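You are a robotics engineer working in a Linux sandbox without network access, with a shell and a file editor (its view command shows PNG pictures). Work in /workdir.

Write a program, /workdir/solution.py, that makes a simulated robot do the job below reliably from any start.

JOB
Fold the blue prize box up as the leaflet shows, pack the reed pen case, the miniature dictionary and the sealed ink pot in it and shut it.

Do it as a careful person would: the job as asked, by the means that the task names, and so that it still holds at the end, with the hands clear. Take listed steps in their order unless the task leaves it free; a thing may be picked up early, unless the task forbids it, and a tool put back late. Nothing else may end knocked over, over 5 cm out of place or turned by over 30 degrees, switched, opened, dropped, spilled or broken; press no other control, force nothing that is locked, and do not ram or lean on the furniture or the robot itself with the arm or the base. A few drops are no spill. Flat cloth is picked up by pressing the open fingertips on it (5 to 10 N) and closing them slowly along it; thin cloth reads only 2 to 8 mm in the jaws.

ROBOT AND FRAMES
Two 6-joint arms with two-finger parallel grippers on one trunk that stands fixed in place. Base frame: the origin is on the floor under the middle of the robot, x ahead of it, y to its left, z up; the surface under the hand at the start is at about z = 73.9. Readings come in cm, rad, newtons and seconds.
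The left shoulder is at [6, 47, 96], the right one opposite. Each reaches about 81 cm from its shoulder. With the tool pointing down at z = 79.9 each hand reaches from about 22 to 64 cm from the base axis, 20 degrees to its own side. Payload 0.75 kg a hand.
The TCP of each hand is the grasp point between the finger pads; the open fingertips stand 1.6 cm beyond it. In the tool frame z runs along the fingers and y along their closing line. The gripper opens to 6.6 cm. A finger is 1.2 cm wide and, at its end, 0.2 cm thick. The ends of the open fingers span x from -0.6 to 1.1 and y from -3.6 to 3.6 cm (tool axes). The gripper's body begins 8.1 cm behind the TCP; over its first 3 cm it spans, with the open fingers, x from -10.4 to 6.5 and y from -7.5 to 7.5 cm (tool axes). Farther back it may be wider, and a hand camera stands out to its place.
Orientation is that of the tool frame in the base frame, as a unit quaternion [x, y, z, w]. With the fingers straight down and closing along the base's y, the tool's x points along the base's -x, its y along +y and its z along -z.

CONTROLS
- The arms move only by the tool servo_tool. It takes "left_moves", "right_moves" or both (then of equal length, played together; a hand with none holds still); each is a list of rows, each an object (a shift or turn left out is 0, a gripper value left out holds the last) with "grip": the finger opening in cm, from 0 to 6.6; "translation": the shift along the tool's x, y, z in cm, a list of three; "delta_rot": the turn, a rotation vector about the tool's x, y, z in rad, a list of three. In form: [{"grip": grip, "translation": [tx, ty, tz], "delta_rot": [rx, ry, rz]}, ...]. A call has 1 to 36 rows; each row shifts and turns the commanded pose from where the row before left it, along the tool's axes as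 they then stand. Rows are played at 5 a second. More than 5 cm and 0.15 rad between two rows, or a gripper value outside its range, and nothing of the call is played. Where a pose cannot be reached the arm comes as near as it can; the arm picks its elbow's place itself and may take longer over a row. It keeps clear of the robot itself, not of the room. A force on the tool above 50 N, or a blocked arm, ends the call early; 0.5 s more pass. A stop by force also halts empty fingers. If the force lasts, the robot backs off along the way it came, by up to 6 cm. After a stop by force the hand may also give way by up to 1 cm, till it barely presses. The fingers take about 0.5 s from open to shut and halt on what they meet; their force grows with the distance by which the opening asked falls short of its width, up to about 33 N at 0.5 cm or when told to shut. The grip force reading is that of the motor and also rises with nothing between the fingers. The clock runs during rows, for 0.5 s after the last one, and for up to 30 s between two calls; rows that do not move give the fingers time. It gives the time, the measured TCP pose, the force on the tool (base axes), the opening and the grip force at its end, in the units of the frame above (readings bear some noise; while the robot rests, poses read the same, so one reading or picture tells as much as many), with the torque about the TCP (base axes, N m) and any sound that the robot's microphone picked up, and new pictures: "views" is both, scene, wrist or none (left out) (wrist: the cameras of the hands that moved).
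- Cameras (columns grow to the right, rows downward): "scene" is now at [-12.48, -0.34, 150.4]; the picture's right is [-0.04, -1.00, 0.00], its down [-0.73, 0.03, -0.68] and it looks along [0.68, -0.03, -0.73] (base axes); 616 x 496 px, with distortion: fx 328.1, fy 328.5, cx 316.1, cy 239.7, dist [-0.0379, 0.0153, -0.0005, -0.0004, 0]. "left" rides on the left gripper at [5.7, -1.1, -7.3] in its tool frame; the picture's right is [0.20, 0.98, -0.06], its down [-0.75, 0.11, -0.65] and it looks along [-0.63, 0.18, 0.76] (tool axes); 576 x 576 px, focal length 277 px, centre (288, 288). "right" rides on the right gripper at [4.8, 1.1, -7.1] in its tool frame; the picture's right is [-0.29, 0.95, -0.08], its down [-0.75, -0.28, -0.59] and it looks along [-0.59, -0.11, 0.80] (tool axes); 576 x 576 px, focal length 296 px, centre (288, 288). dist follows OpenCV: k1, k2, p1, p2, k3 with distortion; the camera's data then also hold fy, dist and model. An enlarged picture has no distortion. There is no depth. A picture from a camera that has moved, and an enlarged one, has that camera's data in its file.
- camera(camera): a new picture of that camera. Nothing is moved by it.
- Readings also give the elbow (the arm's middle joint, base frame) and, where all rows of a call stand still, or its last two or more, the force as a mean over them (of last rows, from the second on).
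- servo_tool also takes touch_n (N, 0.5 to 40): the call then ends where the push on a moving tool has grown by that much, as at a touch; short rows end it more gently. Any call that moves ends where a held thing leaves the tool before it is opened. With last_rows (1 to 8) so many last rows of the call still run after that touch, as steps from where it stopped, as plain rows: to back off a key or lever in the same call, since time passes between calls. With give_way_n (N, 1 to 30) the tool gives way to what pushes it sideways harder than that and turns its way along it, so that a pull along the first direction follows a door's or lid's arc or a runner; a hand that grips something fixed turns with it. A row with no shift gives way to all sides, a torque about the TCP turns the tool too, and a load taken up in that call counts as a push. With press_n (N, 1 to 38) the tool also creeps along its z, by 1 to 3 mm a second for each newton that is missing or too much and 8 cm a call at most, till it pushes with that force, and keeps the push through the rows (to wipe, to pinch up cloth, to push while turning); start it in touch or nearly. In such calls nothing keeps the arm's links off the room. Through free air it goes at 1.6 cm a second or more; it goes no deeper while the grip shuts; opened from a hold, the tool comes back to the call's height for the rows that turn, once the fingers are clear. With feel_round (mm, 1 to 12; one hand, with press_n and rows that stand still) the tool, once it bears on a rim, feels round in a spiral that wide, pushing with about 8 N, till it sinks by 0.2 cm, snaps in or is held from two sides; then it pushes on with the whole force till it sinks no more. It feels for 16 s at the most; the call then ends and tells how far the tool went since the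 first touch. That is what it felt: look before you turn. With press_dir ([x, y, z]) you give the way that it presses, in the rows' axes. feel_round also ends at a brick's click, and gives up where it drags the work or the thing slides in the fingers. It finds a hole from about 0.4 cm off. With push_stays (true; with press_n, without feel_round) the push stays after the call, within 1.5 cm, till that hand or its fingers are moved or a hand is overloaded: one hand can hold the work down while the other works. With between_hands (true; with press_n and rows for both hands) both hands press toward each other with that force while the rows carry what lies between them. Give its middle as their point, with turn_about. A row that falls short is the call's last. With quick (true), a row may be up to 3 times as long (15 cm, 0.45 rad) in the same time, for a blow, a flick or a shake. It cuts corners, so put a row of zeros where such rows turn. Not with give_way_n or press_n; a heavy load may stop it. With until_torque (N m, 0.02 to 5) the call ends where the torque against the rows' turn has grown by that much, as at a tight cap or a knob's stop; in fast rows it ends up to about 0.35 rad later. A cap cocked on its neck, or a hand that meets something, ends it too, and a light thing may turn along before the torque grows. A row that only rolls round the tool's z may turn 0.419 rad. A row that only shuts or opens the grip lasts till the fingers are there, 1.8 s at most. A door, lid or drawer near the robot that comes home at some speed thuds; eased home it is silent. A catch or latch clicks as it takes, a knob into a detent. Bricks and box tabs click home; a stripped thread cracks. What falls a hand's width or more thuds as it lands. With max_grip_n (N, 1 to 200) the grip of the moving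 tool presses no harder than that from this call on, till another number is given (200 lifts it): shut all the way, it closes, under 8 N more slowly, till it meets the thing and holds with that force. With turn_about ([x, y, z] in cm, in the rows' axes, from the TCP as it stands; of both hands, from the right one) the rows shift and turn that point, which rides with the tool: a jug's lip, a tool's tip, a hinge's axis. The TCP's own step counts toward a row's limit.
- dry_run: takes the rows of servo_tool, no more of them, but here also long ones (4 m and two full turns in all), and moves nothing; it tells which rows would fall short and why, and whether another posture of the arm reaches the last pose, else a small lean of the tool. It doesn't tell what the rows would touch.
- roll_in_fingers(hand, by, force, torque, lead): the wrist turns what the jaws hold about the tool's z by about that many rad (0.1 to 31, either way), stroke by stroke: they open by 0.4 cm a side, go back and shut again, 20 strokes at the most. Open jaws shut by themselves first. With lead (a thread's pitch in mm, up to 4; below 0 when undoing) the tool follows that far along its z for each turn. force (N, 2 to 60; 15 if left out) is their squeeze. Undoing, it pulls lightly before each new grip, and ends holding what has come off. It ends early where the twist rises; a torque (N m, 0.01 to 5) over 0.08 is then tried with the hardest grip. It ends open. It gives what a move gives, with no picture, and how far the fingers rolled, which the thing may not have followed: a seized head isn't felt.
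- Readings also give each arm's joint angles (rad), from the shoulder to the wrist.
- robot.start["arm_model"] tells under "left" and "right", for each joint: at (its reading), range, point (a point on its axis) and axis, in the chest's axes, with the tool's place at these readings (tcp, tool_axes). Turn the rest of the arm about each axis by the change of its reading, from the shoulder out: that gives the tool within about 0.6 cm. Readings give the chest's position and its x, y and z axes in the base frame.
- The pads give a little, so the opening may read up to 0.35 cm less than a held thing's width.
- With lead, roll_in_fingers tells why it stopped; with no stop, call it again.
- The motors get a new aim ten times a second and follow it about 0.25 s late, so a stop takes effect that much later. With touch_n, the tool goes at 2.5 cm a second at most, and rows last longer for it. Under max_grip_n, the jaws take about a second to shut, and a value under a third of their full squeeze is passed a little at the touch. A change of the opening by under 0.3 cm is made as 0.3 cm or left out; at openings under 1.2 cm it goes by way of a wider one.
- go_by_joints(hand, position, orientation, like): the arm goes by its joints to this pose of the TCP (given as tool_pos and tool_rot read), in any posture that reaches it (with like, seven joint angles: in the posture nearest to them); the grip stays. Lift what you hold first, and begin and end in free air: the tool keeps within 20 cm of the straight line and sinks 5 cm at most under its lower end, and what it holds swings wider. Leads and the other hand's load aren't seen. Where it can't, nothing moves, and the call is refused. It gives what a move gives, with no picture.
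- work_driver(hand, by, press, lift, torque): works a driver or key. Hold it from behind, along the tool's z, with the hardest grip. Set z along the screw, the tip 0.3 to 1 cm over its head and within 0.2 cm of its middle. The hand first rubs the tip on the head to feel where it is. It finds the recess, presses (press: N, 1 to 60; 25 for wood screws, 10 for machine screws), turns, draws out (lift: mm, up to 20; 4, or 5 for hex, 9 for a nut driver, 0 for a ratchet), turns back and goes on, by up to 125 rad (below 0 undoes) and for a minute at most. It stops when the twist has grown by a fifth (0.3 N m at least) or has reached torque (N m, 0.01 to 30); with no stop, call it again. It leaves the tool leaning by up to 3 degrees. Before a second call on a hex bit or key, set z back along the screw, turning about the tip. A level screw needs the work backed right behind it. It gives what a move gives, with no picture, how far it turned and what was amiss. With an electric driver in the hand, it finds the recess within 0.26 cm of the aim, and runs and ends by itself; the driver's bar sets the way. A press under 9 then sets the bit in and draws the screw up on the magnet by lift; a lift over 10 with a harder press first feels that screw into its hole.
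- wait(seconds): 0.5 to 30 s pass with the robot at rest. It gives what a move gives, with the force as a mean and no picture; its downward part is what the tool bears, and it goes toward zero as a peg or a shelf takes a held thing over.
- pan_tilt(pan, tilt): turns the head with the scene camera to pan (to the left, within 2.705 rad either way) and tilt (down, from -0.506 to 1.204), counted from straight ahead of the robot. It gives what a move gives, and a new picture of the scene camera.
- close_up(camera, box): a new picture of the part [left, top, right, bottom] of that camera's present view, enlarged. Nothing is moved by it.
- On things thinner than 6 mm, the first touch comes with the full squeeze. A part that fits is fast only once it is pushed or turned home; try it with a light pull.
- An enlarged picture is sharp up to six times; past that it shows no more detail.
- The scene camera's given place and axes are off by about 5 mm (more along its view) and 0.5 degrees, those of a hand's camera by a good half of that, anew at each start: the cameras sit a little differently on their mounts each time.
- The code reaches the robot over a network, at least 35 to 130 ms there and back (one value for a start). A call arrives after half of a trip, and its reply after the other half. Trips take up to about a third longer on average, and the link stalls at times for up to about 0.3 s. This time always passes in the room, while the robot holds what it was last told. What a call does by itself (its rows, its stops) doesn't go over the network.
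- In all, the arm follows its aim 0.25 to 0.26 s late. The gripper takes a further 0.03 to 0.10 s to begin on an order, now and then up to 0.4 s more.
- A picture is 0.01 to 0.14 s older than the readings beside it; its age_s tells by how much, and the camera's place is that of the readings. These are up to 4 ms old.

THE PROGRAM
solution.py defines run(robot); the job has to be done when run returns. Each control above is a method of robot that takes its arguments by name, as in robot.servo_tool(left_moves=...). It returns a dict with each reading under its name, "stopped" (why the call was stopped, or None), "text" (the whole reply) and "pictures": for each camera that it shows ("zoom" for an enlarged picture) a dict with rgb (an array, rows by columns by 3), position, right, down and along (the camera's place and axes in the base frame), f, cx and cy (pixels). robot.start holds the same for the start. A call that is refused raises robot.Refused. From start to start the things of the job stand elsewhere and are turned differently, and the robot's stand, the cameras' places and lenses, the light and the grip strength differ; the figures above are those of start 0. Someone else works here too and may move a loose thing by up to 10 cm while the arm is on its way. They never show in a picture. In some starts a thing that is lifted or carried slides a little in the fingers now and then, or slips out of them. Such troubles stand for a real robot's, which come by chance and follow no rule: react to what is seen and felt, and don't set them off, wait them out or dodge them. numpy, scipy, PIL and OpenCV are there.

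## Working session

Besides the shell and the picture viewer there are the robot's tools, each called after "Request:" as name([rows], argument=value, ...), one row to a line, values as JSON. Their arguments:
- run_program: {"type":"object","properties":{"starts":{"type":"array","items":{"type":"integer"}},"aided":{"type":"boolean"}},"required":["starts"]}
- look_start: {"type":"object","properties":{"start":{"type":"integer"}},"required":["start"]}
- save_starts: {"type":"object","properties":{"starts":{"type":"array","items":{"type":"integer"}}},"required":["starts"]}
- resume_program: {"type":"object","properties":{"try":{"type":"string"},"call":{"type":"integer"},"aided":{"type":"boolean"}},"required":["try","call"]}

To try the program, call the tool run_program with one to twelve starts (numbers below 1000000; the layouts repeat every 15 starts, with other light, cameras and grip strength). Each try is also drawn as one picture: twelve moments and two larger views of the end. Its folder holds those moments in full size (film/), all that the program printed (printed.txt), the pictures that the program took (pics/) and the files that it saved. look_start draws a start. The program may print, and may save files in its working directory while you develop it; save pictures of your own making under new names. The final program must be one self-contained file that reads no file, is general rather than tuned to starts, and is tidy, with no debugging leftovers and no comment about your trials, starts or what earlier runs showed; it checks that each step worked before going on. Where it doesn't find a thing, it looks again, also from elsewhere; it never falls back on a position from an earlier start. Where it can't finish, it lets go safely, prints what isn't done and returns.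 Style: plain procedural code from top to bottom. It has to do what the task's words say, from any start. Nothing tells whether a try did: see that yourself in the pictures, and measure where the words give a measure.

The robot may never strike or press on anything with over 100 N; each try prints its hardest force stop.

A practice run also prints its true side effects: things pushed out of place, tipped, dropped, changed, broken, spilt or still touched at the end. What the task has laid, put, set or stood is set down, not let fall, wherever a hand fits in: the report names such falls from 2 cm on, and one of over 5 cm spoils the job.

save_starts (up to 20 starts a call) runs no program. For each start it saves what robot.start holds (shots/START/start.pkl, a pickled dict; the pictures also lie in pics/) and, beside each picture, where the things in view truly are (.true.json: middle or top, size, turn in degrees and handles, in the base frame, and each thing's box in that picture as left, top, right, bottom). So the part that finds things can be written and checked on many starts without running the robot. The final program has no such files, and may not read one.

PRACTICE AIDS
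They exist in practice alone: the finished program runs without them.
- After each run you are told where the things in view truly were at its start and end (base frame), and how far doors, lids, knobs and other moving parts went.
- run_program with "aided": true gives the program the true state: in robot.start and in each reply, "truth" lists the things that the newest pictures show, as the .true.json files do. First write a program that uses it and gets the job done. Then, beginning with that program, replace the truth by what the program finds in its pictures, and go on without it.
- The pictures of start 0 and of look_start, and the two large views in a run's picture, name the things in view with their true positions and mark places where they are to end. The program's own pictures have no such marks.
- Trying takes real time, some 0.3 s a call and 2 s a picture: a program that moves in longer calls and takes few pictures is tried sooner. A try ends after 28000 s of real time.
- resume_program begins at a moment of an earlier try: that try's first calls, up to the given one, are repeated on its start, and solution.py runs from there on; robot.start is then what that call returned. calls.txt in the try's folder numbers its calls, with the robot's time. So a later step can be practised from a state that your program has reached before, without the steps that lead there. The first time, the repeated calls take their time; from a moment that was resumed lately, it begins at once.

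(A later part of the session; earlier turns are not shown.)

```bash
cd /workdir; ls; wc -l dev/*.py; cat dev/mk.py
```

```text
__pycache__
dev
dev_bak1
dev_bak2
dev_bak3
dev_bak4
dev_bak5
dev_bak6
dev_bak7
dev_bak8
pics
runs
shots
solution.py
start0
view
    42 dev/base0.py
    27 dev/cal1.py
    20 dev/cal2.py
   184 dev/calib.py
   201 dev/ctl.py
   163 dev/dbg.py
     1 dev/e0.py
     1 dev/e1.py
     1 dev/e2.py
    36 dev/e3.py
    13 dev/e4.py
    18 dev/e5.py
    10 dev/e6.py
     1 dev/e7.py
     6 dev/ed.py
    43 dev/fake.py
    42 dev/fing.py
   433 dev/fold.py
    31 dev/geo1.py
    17 dev/geo2.py
    99 dev/hands.py
    84 dev/kin.py
     9 dev/mk.py
   163 dev/model.py
    93 dev/model_old.py
   137 dev/pack.py
   261 dev/see.py
    12 dev/sheet.py
    23 dev/sm.py
    60 dev/steps.py
    18 dev/t.py
    15 dev/tc.py
   155 dev/things.py
    23 dev/ti.py
    19 dev/tl.py
    20 dev/ts.py
    16 dev/tt.py
    16 dev/tv.py
    10 dev/v.py
  2523 total
import sys,base64,re,os
# mk.py exp.py [ckpt.pkl]
os.chdir('/workdir/dev')
parts=[f for f in ['model.py','kin.py','see.py','ctl.py','calib.py','things.py','hands.py','pack.py','fold.py','steps.py'] if os.path.exists(f)]
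if sys.argv[1]!='final': parts+=['dbg.py',sys.argv[1]]
s=''.join(open(f).read() for f in parts)
s=re.sub(r'(?m)^from (model|kin|see|ctl|calib|things|hands|pack|fold|steps|dbg) import \*\n','',s)
if len(sys.argv)>2: s+='\nBLOB=%r\n'%[base64.b64encode(open('/workdir/'+f,'rb').read()) for f in sys.argv[2:]]
compile(s,'s','exec'); open('../solution.py','w').write(s)
```

```bash
cd /workdir/dev; cat calib.py things.py
```

```text
from ctl import *
# ---------------------------------------------------------------- finding the blank, and the hands' true places

def scene_picture(points, margin=6):
    """An enlarged picture of the scene camera that holds these points."""
    uv = project(S['lens'], apply(inv(S['scene'] @ cam_pose(S['lens'])), points))
    middle, half = (uv.min(0) + uv.max(0)) / 2, np.maximum(np.ptp(uv, axis=0) / 2 + margin, [45, 36])
    box = np.clip(np.r_[middle - half, middle + half], 0, [616, 496] * 2)
    pic = S['robot'].close_up(camera='scene', box=[int(v) for v in box])['pictures']['zoom']
    pic['pose'] = S['scene'] @ cam_pose(pic)
    return prepare(pic, S['card'].get('scene'))


def hand_picture(h):
    pic = S['robot'].camera(camera=h)['pictures'][h]
    pic['pose'] = tip_of(h) @ inv(TIP) @ ARM[h]['mount']
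    return prepare(pic, S['card'].get(h))


def arm_solids(h, tool=None, width=None):
    """Rough solids round the fingers, the gripper's body, both its cameras and the arm."""
    tool = tip_of(h) @ inv(TIP) if tool is None else tool
    parts = finger_solids(width_of(h) if width is None else width)
    for x0, x1, y0, y1, z0, z1 in HAND_BLOCKS:
        parts.append(hull(ring(x0, x1, y0, y1, z0) + ring(x0, x1, y0, y1, z1)))
    parts = [placed(p, tool) for p in parts]
    points = chain(h, ik(h, tool))[2]
    for a, b, r in ((points[4], points[2], 4), (points[2], points[1], 6)):
        R = rotm(unit(np.cross(Z, b - a)) * np.arccos(unit(b - a)[2]))
        parts.append(placed(hull(ring(-r, r, -r, r, -3) + ring(-r, r, -r, r, np.linalg.norm(b - a))), pose(R, a)))
    return parts


HAND_BLOCKS = ((-2.9, 3.3, -3.4, 3.4, -4.5, -8.1), (-3.3, 3.3, -7.6, 7.6, -8, -11), (3, 7.5, -3.2, 3.2, -6.4, -9.6),
               (-13.5, -3, -3.2, 3.2, -8.5, -14.5), (-3.3, 3.3, -3.3, 3.3, -11, -22))


def hiding(pic, own=None):
    view = inv(pic['pose'])
    return [placed(p, view) for h in SIDE for p in arm_solids(h)[:2 if h == own else None]]


def top_view(pic, image, z, xs, ys):
    P = np.stack([*np.meshgrid(xs, ys, indexing='ij'), np.full((len(xs), len(ys)), z)], -1)
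    uv = project(pic, apply(inv(pic['pose']), P))
    return sample(image, uv), in_view(pic, uv, 0)


def level(T, z):
    return pose(rz(np.radians(yaw_of(T))), [*T[:2, 3], z])


def apart(A, B):
    """How far two poses on the table differ, counting a turn at 12 cm from the middle."""
    return np.linalg.norm(gap(A, B) * [1, 1, 0, 0, 0, 12])


def search_blank(z):
    """Where on the table the flat blank's outline covers the most blue."""
    xs, ys = np.arange(10, 80, 0.4), np.arange(-60, 55, 0.4)
    pic = scene_picture([[x, y, z] for x in (22, 72) for y in (-50, 45)])
    blue, seen = top_view(pic, pic['blue'], z, xs, ys)
    blue = ((blue - 0.5) * seen).astype('f4')
    best = (-np.inf, None)
    for yaw in np.radians(np.arange(-180, 180, 3)):
        shape = np.zeros((161, 161), 'u1')
        for name in NAMES:
            cv2.fillPoly(shape, [np.round((np.array(PANELS[name][3]) @ rz(yaw)[:2, :2].T)[:, ::-1] / 0.4 + 80).astype('i4')], 1)
        score = cv2.filter2D(blue, -1, 2. * shape - cv2.dilate(shape, np.ones((13, 13), 'u1')), borderType=cv2.BORDER_CONSTANT)
        i, j = np.unravel_index(score.argmax(), score.shape)
        if score[i, j] > best[0]:
            best = (score[i, j], pose(rz(yaw), [xs[i], ys[j], z]))
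    return best[1]


def find_blank():
    """Finds the flat blank, and levels the scene camera by it."""
    S['reply'] = S['robot'].pan_tilt(pan=0, tilt=0.86)
    S['lens'] = {k: v for k, v in S['reply']['pictures']['scene'].items() if k != 'rgb'}
    for place in RESTS:
        rest(place=place)
        B = search_blank(S['box'][2, 3])
        pic = scene_picture(corners(B, {}))
        fit = fit_box(pic, inv(pic['pose']) @ B, {}, [2, 2, 2, 0.01, 0.01, 0.1], hidden=hiding(pic), reaches=(20, 12, 8, 5, 3, 2, 2))
        if fit['share'] > 0.6:
            B = pic['pose'] @ fit['T']
            S['box'], S['card']['scene'] = level(B, B[2, 3]), pic['card']
            S['scene'] = S['box'] @ inv(B) @ S['scene']
            return True
    return False


def look(**ranges):
    """Finds the box anew, and the angles of the creases named, each within its range. Tells how far the box has moved."""
    before, loose, guess = S['box'], [2, 2, 0.01, 0.001, 0.001, 0.1], (S['box'], S['angles'])
    lids = [dict(back=back, lid=lid) for back, lid in ((0, 0), (45, 0), (54, 25), (54, 52), (87, 70), (87, 94))
            if 'back' in ranges and ranges['back'][0] <= back <= ranges['back'][1] and ranges['lid'][0] <= lid <= ranges['lid'][1]]
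    for margin, turn in ((14, 9), (55, 45), (14, 9), (110, 90), (14, 9)):
        pic = scene_picture(np.concatenate([corners(guess[0], {**guess[1], **lid}) for lid in [{}] + lids]), margin)
        hidden = hiding(pic)
        _, B, angles = max(((*search_pose(pic, guess[0], angles, hidden, range(-turn, turn + 1, 3)), angles)
                            for angles in [{**guess[1], **lid} for lid in [{}] + lids]), key=lambda found: found[0])
        T, best = fit_box(pic, inv(pic['pose']) @ B, angles, loose, hidden=hidden, reaches=(12, 7, 4, 2))['T'], [(0, angles)]
        for names in [('back', 'lid')] + [[name] for name in ranges]:
            if set(names) <= set(ranges):
                found = [(score + gain, angles) for score, start in best
                         for gain, angles in search_angles(pic, T, start, hidden, {name: ranges[name] for name in names})]
                best = sorted(found, key=lambda item: -item[0])[:3]
        creeping = ['back'] if angles['back'] > 20 and 'back' not in ranges else []
        fit = fit_box(pic, T, best[0][1], loose, list(ranges) + creeping, hidden, reaches=(8, 5, 3, 2, 2))
        if fit['share'] > 0.45:
            last, guess = guess[0], (level(pic['pose'] @ fit['T'], before[2, 3]), angles)
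            if turn == 9 and apart(last, guess[0]) < 4.5:
                S.update(box=guess[0], angles=fit['angles'])
                return apart(before, S['box'])
    raise RuntimeError('the box is not to be made out')


def view_weight(fit):
    """Square root of a fit's information, with some doubt added about where the camera stood."""
    C = inv(fit['T'])
    lever = np.eye(6)
    lever[:3, 3:] = np.cross(np.eye(3), C[:3, 3])
    doubt = np.linalg.inv(fit['info'] + 1e-3 * np.eye(6)) + lever @ np.diag([0.04] * 3 + [0.0015] * 3) ** 2 @ lever.T
    return np.linalg.cholesky(np.linalg.inv(doubt)).T


def survey(h):
    """Views of the flat blank from several postures of an arm; they also show where its fingers are."""
    B, s, pics, views = S['box'], SIDE[h], [], []
    for heading, lean, roll, back, height in ((50, 5, 0, 4, 20), (5, 25, 40, 5, 14), (20, 20, -30, 8, 17), (60, 20, -55, 6, 13),
                                              (100, 35, -30, 12, 10), (95, 20, 50, 6, 16)):
        R = aim(-s * heading, lean, s * roll)
        ahead = unit((R @ ARM[h]['mount'][:3, 2]) * [1, 1, 0])
        move({h: [reachable(h, pose(R, apply(B, [0, 4, height]) - back * ahead), 1.5)] * 2}, step=3.5, within=9)
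        pic = hand_picture(h)
        fit = fit_box(pic, inv(pic['pose']) @ B, {}, [5] * 3 + [0.1] * 3, hidden=hiding(pic, h), reaches=(60, 40, 25, 15, 8, 5, 3, 2))
        pics.append(pic)
        if fit['count'] > 50 and fit['share'] > 0.5:
            views.append((S['reply'], inv(S['scene']) @ B, fit['T'], view_weight(fit)))
    S['card'][h] = np.median([p['card'] for p in pics])
    ARM[h]['fingers'] = fit_fingers(pics, inv(cam_pose(pic)) @ read_tool(S['reply'], h), width_of(h))
    rest([h])
    return views


def solve_arms():
    """Fits both arms' errors, their cameras' mounts and the scene camera's place to the views taken."""
    spread = np.r_[np.radians([1.6, 0.8, 1, 4, 2.2, 2, 0.03, 0.2, 0.4, 0.3]), [0.3] * 3, [0.005] * 3]

    def unpack(x):
        shift = S['box'] @ pose(rz(0.03 * x[3]), 1.5 * x[:3]) @ inv(S['box'])
        return shift, {h: x[4 + 16 * i:20 + 16 * i] * spread for i, h in enumerate(SIDE)}

    def misfit(x):
        shift, values = unpack(x)
        out = [x[:14], x[20:30]]
        for h, v in values.items():
            M, info = ARM[h]['fingers']
            out.append(np.linalg.cholesky(info).T @ v[10:])
            for reply, blank, seen, weight in ARM[h]['views']:
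                camera = true_tool(reply, h, v[:10]) @ inv(M @ nudge(v[10:]))
                out.append(weight @ gap(inv(camera @ seen) @ shift @ S['scene'] @ blank, np.eye(4)))
        return np.concatenate(out)

    shift, values = unpack(least_squares(misfit, np.zeros(36), loss='soft_l1', f_scale=3, max_nfev=25, ftol=1e-3).x)
    S.update(box=shift @ S['box'], scene=shift @ S['scene'])
    for h, v in values.items():
        arm = ARM[h]
        arm.update(errors=v[:10], mount=inv(arm['fingers'][0] @ nudge(v[10:])), goal=fk(h, arm['q'] + joint_errors(h, arm['q'], v[:10])) @ TIP)


def calibrate():
    rest()
    look()
    views = {h: survey(h) for h in SIDE}
    if look() > 0.3 or min(map(len, views.values())) < 4:
        return False
    for h in SIDE:
        ARM[h]['views'] += views[h]
    solve_arms()
    return True


from calib import *
# ---------------------------------------------------------------- finding the things
# A thing is a block: its pose has x along its length and the origin in the middle of its underside.

PEN, BOOK, POT = 'reed pen case', 'miniature dictionary', 'sealed ink pot'
SIZES = {PEN: (13.8, 2.8, 2.2), BOOK: (7.9, 5.1, 2.6), POT: (3.55, 3.55, 2.0)}
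BLOCK = np.array(ring(-0.5, 0.5, -0.5, 0.5, 0) + ring(-0.5, 0.5, -0.5, 0.5, 1))


def block(thing):
    return apply(thing['pose'], BLOCK * thing['size'])


def distance(a, b):
    return np.linalg.norm(a['pose'][:2, 3] - b['pose'][:2, 3])


def covered(pic, own, height):
    """The pixels behind the arms, or behind card that stands higher than this."""
    uv, view = pixel_grid(pic, 4), inv(pic['pose'])
    ray = rays(pic, uv).reshape(-1, 3)
    depth, panel, _ = cast(box_solids(view @ S['box'], S['angles']), ray)
    high = (panel >= 0) & (apply(pic['pose'], ray * depth[:, None])[:, 2] > height)
    mask = (high | (cast(np.array(hiding(pic, own)), ray)[1] >= 0)).reshape(uv.shape[:2])
    return cv2.resize(cv2.dilate(mask.astype('u1'), np.ones((3, 3))), pic['rgb'].shape[1::-1]) > 0


def pixels_per_cm(pic):
    return pic['f'] / 1.2 / (pic['pose'][2, 3] - S['box'][2, 3])


def kernel(pic, cm):
    return np.ones((max(2, int(pixels_per_cm(pic) * cm)),) * 2)


def colour_masks(pic, hidden, table=None):
    """Where the picture has each thing's colour, judged against the table's tones."""
    log = np.log(pic['soft'] + 8)
    tones = np.stack([log[..., 0], log[..., 0] - log[..., 1], log[..., 2] - log[..., 1]], -1)
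    if table is None:
        x, y, _ = on_level(pic, pixel_grid(pic, 1), S['box'][2, 3]).transpose(2, 0, 1)
        bare = ~hidden & (pic['blue'] < 0.3) & (abs(x - 46) < 17) & (abs(y) < 55)
        table = np.median(tones[bare if bare.any() else ~bare], 0)
    pic['table'] = table
    light, red, blue = (tones - table).transpose(2, 0, 1)
    masks = {PEN: red > 0.35, BOOK: (red < -0.25) & (tones[..., 1:].sum(-1) < -0.27) & (tones[..., 2] < 0.06)}
    other = ~masks[PEN] & ~masks[BOOK] & (pic['blue'] < 0.6)
    masks[POT] = other & ((light < -0.85) | (light < -0.3) & (blue - red > 0.4))
    card = cv2.dilate(cv2.erode((pic['blue'] > 0.6).astype('u1'), kernel(pic, 1)), kernel(pic, 2))
    masks[POT] &= (card == 0) | binary_opening(masks[POT], kernel(pic, 0.55))
    masks['table'] = other & (light > -0.85) & (blue - red < 0.2)
    return {name: mask & ~hidden for name, mask in masks.items()}


def outside(points, polygon):
    """How far each point lies outside the convex hull of a polygon."""
    a = polygon[cv2.convexHull(polygon.astype('f4'), returnPoints=False)[:, 0]]
    e = unit(np.roll(a, -1, 0) - a)
    return ((points[:, None] - a) * np.c_[e[:, 1], -e[:, 0]]).sum(2).max(1)


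def patches(pic, mask, hidden):
    """For each solid patch: its hull, and points of the hull that nothing cuts off."""
    mask = binary_opening(mask, kernel(pic, 0.09)).astype('u1')
    _, labels, stats, _ = cv2.connectedComponentsWithStats(cv2.dilate(mask, kernel(pic, 0.4)))
    cut = cv2.dilate(hidden.astype('u1'), np.ones((7, 7)), borderValue=1)
    for i in 1 + np.flatnonzero(stats[1:, 4] > 2 * pixels_per_cm(pic) ** 2):
        pixels = cv2.findNonZero(mask * (labels == i))
        patch = cv2.convexHull(pixels)[:, 0]
        rim = cv2.findNonZero(cv2.polylines(0 * mask, [patch], True, 1) * (labels == i) * (1 - cut))
        if rim is not None and len(rim) > 20 and len(pixels) > 0.25 * cv2.contourArea(patch):
            yield patch, rim[np.linspace(0, len(rim) - 1, 80).astype(int), 0]


def fit_block(pic, patch, rim, T, size, loose):
    """Fits a block's pose and size (loose: their nine spreads) to a patch's outline."""
    view = inv(pic['pose'])
    unit_px = 0.12 * pic['f'] / (view @ T)[2, 3]

    def unpack(x):
        return T @ nudge(x * loose), size + (x * loose)[6:]

    def misfit(x):
        N, extent = unpack(x)
        far = outside(np.r_[rim, patch], project(pic, apply(view @ N, BLOCK * extent))) / unit_px
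        return np.r_[far[:len(rim)], np.maximum(far[len(rim):], 0), 2 * x]

    result = least_squares(misfit, np.zeros(9), loss='soft_l1', f_scale=2, max_nfev=20, ftol=1e-3)
    return result.cost, *unpack(result.x)


def packed_caps(pic, hidden):
    """In the box the glossy pot mirrors the blue card, so there it is known by its round golden cap."""
    red, green, blue = pic['soft'].transpose(2, 0, 1) + 8
    golden = binary_opening((green > 1.12 * blue) & (red > 0.9 * green) & (red < 1.6 * green) & (green > 60) | (green > 240), kernel(pic, 0.5))
    for patch, _ in patches(pic, golden & ~hidden, hidden):
        flat = on_level(pic, patch.astype(float), S['box'][2, 3] + 3.2)[:, :2].astype('f4')
        middle, sides, _ = cv2.minAreaRect(flat)
        u, v, _ = apply(inv(S['box']), [*middle, 0])
        gilding = any(outside(np.array([middle]), block(S['things'][name])[:, :2])[0] < 0 for name in (PEN, BOOK))
        if abs(u) < 7.5 and abs(v) < 5.5 and 1.7 < min(sides) and max(sides) < 3.3 and not gilding:
            yield dict(pose=S['box'] @ pose(None, (u, v, HALF)), size=np.array(SIZES[POT]), cost=10 * np.ptp(sides))


def sightings(pic, name, own=None):
    """What looks like the thing lying on the table or in the box, the best first."""
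    size, z = np.array(SIZES[name]), S['box'][2, 3] - HALF
    hidden = covered(pic, own, z + size[2])
    masks, found = colour_masks(pic, hidden), list(packed_caps(pic, hidden)) if name == POT and S['locked'] else []
    ground = (masks['table'] | hidden | (pic['blue'] > 0.5)).astype('f4')
    for patch, rim in patches(pic, masks[name], hidden):
        flat = on_level(pic, patch.astype(float), z + 0.6 * size[2])[:, :2].astype('f4')
        middle, _, turn = cv2.minAreaRect(flat)
        packed = (abs(apply(inv(S['box']), [*middle, z])[:2]) < [8.6, 6.6]).all()
        alone = sample(ground, rim[None] + unit(rim - patch.mean(0)) * np.ptp(patch, axis=0).min() * 0.3).mean()
        if 24 < middle[0] < 76 and abs(middle[1]) < 60 and 0.3 < cv2.contourArea(flat) / size[0] / size[1] < 3 and (packed or alone > (0.4 if name == BOOK else 0.6)):
            cost, T, extent = min((fit_block(pic, patch, rim, pose(rz(np.radians(turn + extra)), [*middle, z + 2 * HALF * packed]),
                                             size, np.r_[4, 4, 0.1, 0, 0, 1, size * 0.06]) for extra in (0, 45, 90)), key=lambda fit: fit[0])
            outline = cv2.convexHull(project(pic, apply(inv(pic['pose']) @ T, BLOCK * extent)).astype('i4'))
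            inside = cv2.fillConvexPoly(np.zeros(hidden.shape, 'u1'), outline, 1)
            foreign = sum((inside * masks[other]).sum() for other in {PEN, BOOK} - {name}) / (inside.sum() + 1)
            unseen = max(0.6 - cv2.contourArea(patch) / (cv2.contourArea(outline) + 1), 0)
            found.append(dict(pose=T, size=extent, cost=cost + 400 * (foreign + unseen) + 100 * (1 - alone) * (not packed)))
    return sorted(found, key=lambda thing: thing['cost'])


def confirm(name, guesses, doubt):
    """Keeps the best sighting that a close picture of one of these places shows."""
    found = []
    for i, guess in enumerate(guesses):
        if all(distance(guess, other) > 3 for other in guesses[:i]):
            found += [t for t in sightings(scene_picture([guess['pose'][:3, 3]]), name) if t['cost'] < doubt and distance(t, guess) < 6]
    if found:
        S['things'][name] = min(found, key=lambda thing: thing['cost'])
    return bool(found)


def side_picture(h):
    return scene_picture([[x, y * SIDE[h], S['box'][2, 3]] for x in (24, 75) for y in (-12, 58)])


def find_things(*names):
    """Looks for things where they last were, then all over the table, then with the hands elsewhere and their cameras."""
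    missing = list(names)
    for place, doubt in zip(RESTS, (120, 150, 200)):
        rest(place=place)
        missing = [name for name in missing if name not in S['things'] or not confirm(name, [S['things'][name]], 200)]
        if missing:
            pics = [(side_picture(h), None) for h in SIDE] + [(hand_picture(h), h) for h in SIDE if place != RESTS[0]]
            missing = [name for name in missing if not confirm(name, [t for pic, own in pics for t in sightings(pic, name, own)[:3]], doubt)]
        if not missing:
            return True
    return False
```

```bash
cd /workdir/dev; grep -n "return dict" see.py; grep -n "def fit_box" -A48 see.py | tail -30; cat steps.py; cat do.sh; cat ed.py
```

```text
130:            return dict(T=T, angles=angles, count=0, share=0, info=0 * prior)
155:    return dict(T=T, angles=angles, count=good.sum(), share=good.mean(), info=info, k=k, good=good, e=e - J @ x, g=g, ok=ok)
141-        e = peak((linear[:, :-4] - linear[:, 4:]) * (abs(s - e[:, None]) < 2.6), s)[0]
142-        ok = strength > 0.35
143-        g = pixel_slopes(pic, apply(T, P), normal) @ T[:3, :3]
144-        J = [g, np.cross(P, g)]
145-        for h in hinges:
146-            axis, point = F[h][:3, :2] @ PANELS[h][2], apply(F[h], [*PANELS[h][1], 0])
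147-            J.append((CARRIED[h][RIM_PANEL[k]] * (np.cross(axis, P - point) * g).sum(1))[:, None])
148-        J = np.hstack(J)
149-        x, info = robust_step(J[ok], e[ok], reach / 5, prior, -total)
150-        total += x
151-        T = T @ nudge(x)
152-        for h, a in zip(hinges, x[6:]):
153-            angles[h] = angles.get(h, 0) + np.degrees(a)
154-    good = ok & (abs(e - J @ x) < max(1.2, 0.1 * pic['f'] / max(T[2, 3], 50)))
155-    return dict(T=T, angles=angles, count=good.sum(), share=good.mean(), info=info, k=k, good=good, e=e - J @ x, g=g, ok=ok)
156-
157-
158-def pixel_grid(pic, stride, around=None):
159-    """Pixels at a stride, all over the picture or round some points of the camera's frame."""
160-    low, high = np.zeros(2), np.array(pic['rgb'].shape[1::-1]) - 1
161-    if around is not None:
162-        uv = np.clip(project(pic, around), low, high)
163-        low, high = uv.min(0), uv.max(0)
164-    return np.stack(np.meshgrid(*(np.arange(a, b + 1, stride) for a, b in zip(low, high))), -1)
165-
166-
167-def search_pose(pic, B, angles, hidden, turns):
168-    """The box slid and turned on the table to where its blue covers the picture's best, after the score of that."""
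169-    view, uv = inv(pic['pose']), pixel_grid(pic, 4)
170-    ray = rays(pic, uv).reshape(-1, 3)
from fold import *
# ---------------------------------------------------------------- the job

def set_up():
    persist(find_blank)
    persist(calibrate)
    persist(find_things, *SIZES)
    for name in SIZES:
        persist(make_room, name)
    persist(slide_box, WORK, 1.7)
    persist(calibrate)


def fold_sides():
    for step in (start_fold, fold_wall):
        for name in ('near', 'far'):
            persist(step, name)
    for name in ('near_fe', 'far_fe', 'near_be', 'far_be'):
        persist(fold_ear, name)


def fold_front():
    persist(raise_front)
    persist(roll_front)


def fold_lid():
    persist(raise_back)
    for name in ('far_wing', 'near_wing'):
        persist(bend_rim, name)
        persist(fold_wing, name)
    persist(bend_rim, 'flap')
    persist(slide_box, PACK)


def pack_things():
    for name in SIZES:
        persist(pack, name)


def shut_box():
    persist(shut_lid)


STAGES = [set_up, fold_sides, fold_front, fold_lid, pack_things, shut_box]


def run(robot):
    begin(robot)
    for i, stage in enumerate(STAGES):
        try:
            stage()
        except GiveUp as step:
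            print(f'Could not {step}. Not done:', ', '.join(s.__name__.replace('_', ' ') for s in STAGES[i:]))
            try:
                let_go()
            except (RuntimeError, robot.Refused) as trouble:
                print(f'The hands could not be drawn away: {trouble}')
            return
    print('The box is folded, packed and shut.')
#!/bin/bash
cd /workdir/dev && (echo "from ed import *"; cat) | python3 -
import re,os
os.chdir('/workdir/dev')
def sub(f,a,b,n=1):
    s=open(f).read(); assert s.count(a)>=1,(f,a); open(f,'w').write(s.replace(a,b) if n==0 else s.replace(a,b,n))
def func(f,name,new):
    s=open(f).read(); m=re.search(r'(?ms)^def %s\(.*?(?=\n\n\n|\Z)'%name,s); open(f,'w').write(s[:m.start()]+new.strip('\n')+s[m.end()+3*(not new):])
```

```bash
cd /workdir; dev/do.sh <<'E'
sub('see.py',", info=info, k=k, good=good, e=e - J @ x, g=g, ok=ok)",", info=info)")
E
python3 dev/mk.py final; wc solution.py; python3 -m pyflakes solution.py 2>&1 | head; python3 - <<'E'
import ast,re,collections
s=open('/workdir/solution.py').read()
t=ast.parse(s)
names=[]
for n in t.body:
    if isinstance(n,(ast.FunctionDef,ast.ClassDef)): names.append(n.name)
    elif isinstance(n,ast.Assign):
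        for x in n.targets:
            for y in ast.walk(x):
                if isinstance(y,ast.Name): names.append(y.id)
    elif isinstance(n,(ast.Import,ast.ImportFrom)):
        names+= [(a.asname or a.name) for a in n.names]
loads=collections.Counter(n.id for n in ast.walk(t) if isinstance(n,ast.Name) and isinstance(n.ctx,ast.Load))
print('unused',[n for n in names if not loads[n]])
print('dups',[n for n,c in collections.Counter(names).items() if c>1])
import builtins
for f in t.body:
    if isinstance(f,ast.FunctionDef):
        st={n.id for n in ast.walk(f) if isinstance(n,ast.Name) and isinstance(n.ctx,ast.Store)}|{a.arg for n in ast.walk(f) if isinstance(n,ast.arguments) for a in n.args+n.kwonlyargs+[x for x in (n.vararg,n.kwarg) if x]}|{n.name for n in ast.walk(f) if isinstance(n,(ast.FunctionDef,ast.ExceptHandler)) and n.name}
        ld={n.id for n in ast.walk(f) if isinstance(n,ast.Name) and isinstance(n.ctx,ast.Load)}
        u=st-ld-{'_',f.name}
        und=ld-st-set(names)-set(dir(builtins))
        if u or und: print(f.name,'unused',u,'undefined',und)
print(max(map(len,s.splitlines())))
E
grep -n "#" solution.py; head -20 solution.py
```

```text
 1768 10570 78622 solution.py
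python3.13: No module named pyflakes
unused ['run']
dups []
166
13:# ---------------------------------------------------------------- poses
73:# ---------------------------------------------------------------- the box
74:# Box frame: origin in the middle of the floor's card, x to the far side, y to the lid, z up.
164:# ---------------------------------------------------------------- the arms
247:# ---------------------------------------------------------------- pictures
507:# ---------------------------------------------------------------- moving
564:    lifting = way[1:3] == (-1, 1)  # a hard press takes the arm's weight off shoulder and elbow
707:# ---------------------------------------------------------------- finding the blank, and the hands' true places
890:# ---------------------------------------------------------------- finding the things
891:# A thing is a block: its pose has x along its length and the origin in the middle of its underside.
1044:# ---------------------------------------------------------------- working at the box
1142:# ---------------------------------------------------------------- moving the things
1174:                break  # the head's camera has found it in this very place once more
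1278:# ---------------------------------------------------------------- folding
1281:STARTS = {  # from crease to edge, place along the crease, the hand's heading, span, press, roll
1287:RIMS = {  # turn of the box, place along the crease, distance from it, the fingers' angle to it, bend
1710:# ---------------------------------------------------------------- the job
import re
from itertools import product

import cv2
import numpy as np
from scipy.ndimage import binary_opening, maximum_filter
from scipy.optimize import least_squares
from scipy.spatial.transform import Rotation as Rot

X, Y, Z = np.eye(3)


# ---------------------------------------------------------------- poses

def rotm(w):
    return cv2.Rodrigues(np.asarray(w, float))[0]


def rotv(R):
    return Rot.from_matrix(R).as_rotvec()
```

```bash
cd /workdir; python3 dev/mk.py final; wc solution.py; grep -c "truth" solution.py; grep -n "open(" solution.py; grep -n "info=info" solution.py; ls runs | tail -5; rm -rf dev_bak9; cp -r dev dev_bak9; sed -n 505,706p solution.py
```

```text
 1768 10570 78622 solution.py
0
400:    return dict(T=T, angles=angles, count=good.sum(), share=good.mean(), info=info)
109_start88
109_start89
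109_start90
110_start88
111_start88


# ---------------------------------------------------------------- moving

S = {}
ARM = {}
RESTS = ((29, 42, 100, 0), (38, 36, 108, -20), (26, 24, 104, -40))


def begin(robot):
    S.update(robot=robot, reply=robot.start, scene=np.eye(4), card={}, angles=dict.fromkeys(HINGES, 0), things={}, moved={}, locked={},
             clicks=0, extra=dict.fromkeys(HINGES, 0), tries=dict.fromkeys(HINGES, 0), tuck=106, missed=None, gripped=False)
    S['box'] = pose(None, 74 * Z)
    for h in SIDE:
        T = read_tool(robot.start, h)
        ARM[h] = dict(errors=np.zeros(10), command=T, goal=T @ TIP, q=joints(robot.start, h), way=np.zeros(6, int),
                      trim=np.zeros(6), grip=robot.start[h + '_width'], views=[], run=np.zeros(6), push=np.zeros(3), load=None, post=None,
                      lag=np.radians([[0] * 6, [0.17, 0.5, 0.6, 0.17, 0.1, 0.2], [-0.17, -1.3, -0.2, -0.17, -0.3, -0.2]]),
                      mount=inv(T) @ cam_pose(robot.start['pictures'][h]))


def tip_of(h):
    return true_tool(S['reply'], h, ARM[h]['errors']) @ TIP


def width_of(h):
    return S['reply'][h + '_width']


def lag_scale(h, q):
    return np.array([1, np.clip(chain(h, q)[3][1] / 6.5, 0.3, 1.4), 1, 1, 1, 1])


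def reachable(h, tip, margin=0.):
    """The same pose, drawn toward the shoulder as far as the arm needs."""
    inward = unit((shoulder(h) - apply(tip, [-0.3, 0, -21.75])) * [1, 1, 0])
    return pose(None, inward * max(0, margin - spare(h, tip))) @ tip


def key(tip, grip=None, push=(0, 0, 0)):
    """A waypoint: the fingertips' pose, the opening, and the force they are to exert there."""
    return tip, grip, np.array(push, float)


def as_key(point):
    return point if isinstance(point, tuple) else key(point)


def command_for(h, goal, grip, push):
    """The command for a true pose of the fingertips; it leads each joint by what its friction holds back."""
    arm = ARM[h]
    q = ik(h, reachable(h, goal) @ inv(TIP), arm['q'] + arm['errors'][:6])
    _, axes, points, _ = chain(h, q)
    q += np.cross(axes, goal[:3, 3] - points) @ push / 100 / STIFFNESS - joint_errors(h, q, arm['errors'])
    way = np.where(abs(q - arm['q']) > 3e-4, np.sign(q - arm['q']), arm['way']).astype(int)
    arm['trim'] *= (way == arm['way']) * np.exp(-abs(q - arm['q']) / 0.1)
    arm['run'] = np.where(way == arm['way'], arm['run'], 0) + abs(q - arm['q'])
    arm.update(q=q, way=way, goal=goal, grip=grip, push=push, post=None)
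    lead = arm['lag'][way, range(6)] * lag_scale(h, q) + arm['trim']
    lifting = way[1:3] == (-1, 1)  # a hard press takes the arm's weight off shoulder and elbow
    lead[1:3] *= 1 - lifting * np.clip(-push[2] / 20 - 0.2, 0, [1, 0.5])
    return fk(h, np.clip(q + lead, LOW + 0.005, HIGH - 0.005)), grip


def between(A, B, t):
    return pose(A[:3, :3] @ rotm(t * rotv(A[:3, :3].T @ B[:3, :3])), A[:3, 3] + t * (B[:3, 3] - A[:3, 3]))


def shares(spans, step, turn):
    count = max(max(1, np.ceil(np.linalg.norm(d[:3]) / step), np.ceil(np.linalg.norm(d[3:]) / turn)) for d in spans)
    return np.arange(1, count + 1) / count


def row_to(h, T, grip):
    step = inv(ARM[h]['command']) @ T
    ARM[h]['command'] = T
    return {'translation': step[:3, 3].tolist(), 'delta_rot': rotv(step[:3, :3]).tolist(), 'grip': float(np.clip(grip, 0, 6.6))}


def send(commands, **options):
    """Plays commands; card that gives way between the jaws reads as a lost hold, which is no reason to stop."""
    moments = list(zip(*commands.values()))
    while moments:
        rows, played = {h: [] for h in commands}, []
        for i, moment in enumerate(moments):
            parts = shares([gap(T, ARM[h]['command']) for h, (T, _) in zip(rows, moment)], 4.9, 0.147)
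            if len(played) + len(parts) > 36:
                break
            played += [i + (t == 1) for t in parts]
            for h, (T, grip) in zip(rows, moment):
                start = ARM[h]['command']
                rows[h] += [row_to(h, between(start, T, t), grip) for t in parts]
        S['reply'] = reply = S['robot'].servo_tool(**{h + '_moves': r for h, r in rows.items()}, **options)
        S['clicks'] += reply['text'].count('click')
        done = played[-1]
        if reply['stopped'] or 'out of reach' in reply['text']:
            harmless = 'held thing' in reply['text'] and all(ARM[h]['load'] is None for h in rows)
            for h in SIDE:
                ARM[h]['command'] = read_tool(reply, h)
                if h not in rows or not harmless:
                    ARM[h].update(goal=tip_of(h), q=joints(reply, h), way=np.zeros(6, int), trim=np.zeros(6), push=np.zeros(3), post=None)
            if not harmless:
                raise RuntimeError(reply['stopped'] or 'a pose is out of reach')
            row = re.search(r'row (\d+)', reply['text'])
            done = max(1, played[min(int(row[1]), len(played)) - 1] - 1) if row else done
        moments = moments[done:]


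def move(paths, step=2.5, turn=0.11, within=None, **options):
    """Moves fingertips through poses or waypoints, both hands in time with each other."""
    rows = {h: [] for h in paths}
    for i in range(max(map(len, paths.values()))):
        legs = {h: as_key(path[min(i, len(path) - 1)]) for h, path in paths.items()}
        parts = shares([gap(leg[0], ARM[h]['goal']) for h, leg in legs.items()], step, turn)
        for h, (goal, grip, push) in legs.items():
            start, before, grip = ARM[h]['goal'], ARM[h]['push'], ARM[h]['grip'] if grip is None else grip
            rows[h] += [command_for(h, between(start, goal, t), grip, before + t * (push - before)) for t in parts]
    send(rows, **options)
    if within:
        settle(list(paths), within)


def settle(hands, within):
    """In free air: learns the joints' lag and works the rest of the error off."""
    for attempt in range(4):
        rows = {}
        for h in hands:
            arm = ARM[h]
            error = arm['q'] - joints(S['reply'], h)
            if attempt == 0:
                learn = 0.35 * np.clip(error, -0.01, 0.01) * (arm['run'] > 0.03)
                arm['lag'][arm['way'], range(6)] += learn / lag_scale(h, arm['q'])
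                arm['trim'] -= learn
            if np.linalg.norm(gap(arm['goal'], tip_of(h))[:3]) > within:
                off = abs(error) * [50, 50, 35, 15, 20, 4] > 0.4 * within
                way = np.where(off, np.sign(error), arm['way']).astype(int)
                arm['trim'] = np.clip(np.where(way == arm['way'], arm['trim'] + 0.9 * error * off, 0), -0.015, 0.015)
                arm['way'] = way
                rows[h] = [command_for(h, arm['goal'], arm['grip'], arm['push'])]
        if not rows:
            break
        send(rows)


def insist(h, limit, along=np.eye(3), within=0.15):
    """Against a load: pushes harder along these axes, up to a limit, till the fingertips are where they should be."""
    arm, along = ARM[h], np.atleast_2d(along)
    for _ in range(3):
        error = along @ gap(arm['goal'], tip_of(h))[:3]
        if np.linalg.norm(error) < within or np.linalg.norm(arm['push']) > limit - 0.1:
            break
        _, axes, points, _ = chain(h, arm['q'])
        J = np.cross(axes, arm['goal'][:3, 3] - points) @ along.T
        push = arm['push'] + np.linalg.solve(J.T / STIFFNESS @ J / 100, error) @ along
        move({h: [key(arm['goal'], push=push * min(1, limit / np.linalg.norm(push)))]})


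def wait(seconds):
    S['reply'] = S['robot'].wait(seconds=seconds)
    S['clicks'] += S['reply']['text'].count('click')


def raised(tip, height):
    return pose(tip[:3, :3], [*tip[:2, 3], max(tip[2, 3], S['box'][2, 3] + height)])


def leaned(h, tip, axis=None, margin=1.8):
    """The pose turned about the fingertips, as little as brings the wrist within easy reach."""
    inward = np.cross(Z, unit((shoulder(h) - tip[:3, 3]) * [1, 1, 0]))
    axis = inward if axis is None else axis * (axis @ inward)
    for a in np.radians(np.arange(0, 32, 0.5)):
        turned = pose(rotm(a * axis) @ tip[:3, :3], tip[:3, 3])
        if spare(h, turned) >= margin:
            break
    return turned


def clear_height():
    return max(8, corners(np.eye(4), S['angles'])[:, 2].max() + 3)


def travel(goals, height=None, within=0.25):
    """Takes any push off, then goes up, across and down to waypoints."""
    paths, height = {}, height or clear_height()
    for h, (goal, grip, _) in goals.items():
        here, push = ARM[h]['goal'], ARM[h]['push']
        ease = [key(here, push=k * push) for k in (0.6, 0.3, 0, 0)] + [pose(None, Z) @ here] if push.any() else []
        a, b = (ik(h, reachable(h, raised(tip, height)) @ inv(TIP)) for tip in (here, goal))
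        way = [raised(fk(h, a + t * (b - a)) @ TIP, height) for t in np.linspace(0, 1, 5)]
        paths[h] = ease + way[:1] + [key(tip, grip) for tip in way[1:] + [goal]]
    move(paths, step=3, turn=0.14, within=within)


def rest(hands=SIDE, place=RESTS[0]):
    x, y, z, heading = place
    goals = {h: key(pose(aim(heading * SIDE[h], 0), [x, y * SIDE[h], z]), 6.6) for h in hands if ARM[h]['post'] != place}
    if goals:
        travel(goals, within=9)
    for h in hands:
        ARM[h]['post'] = place
```

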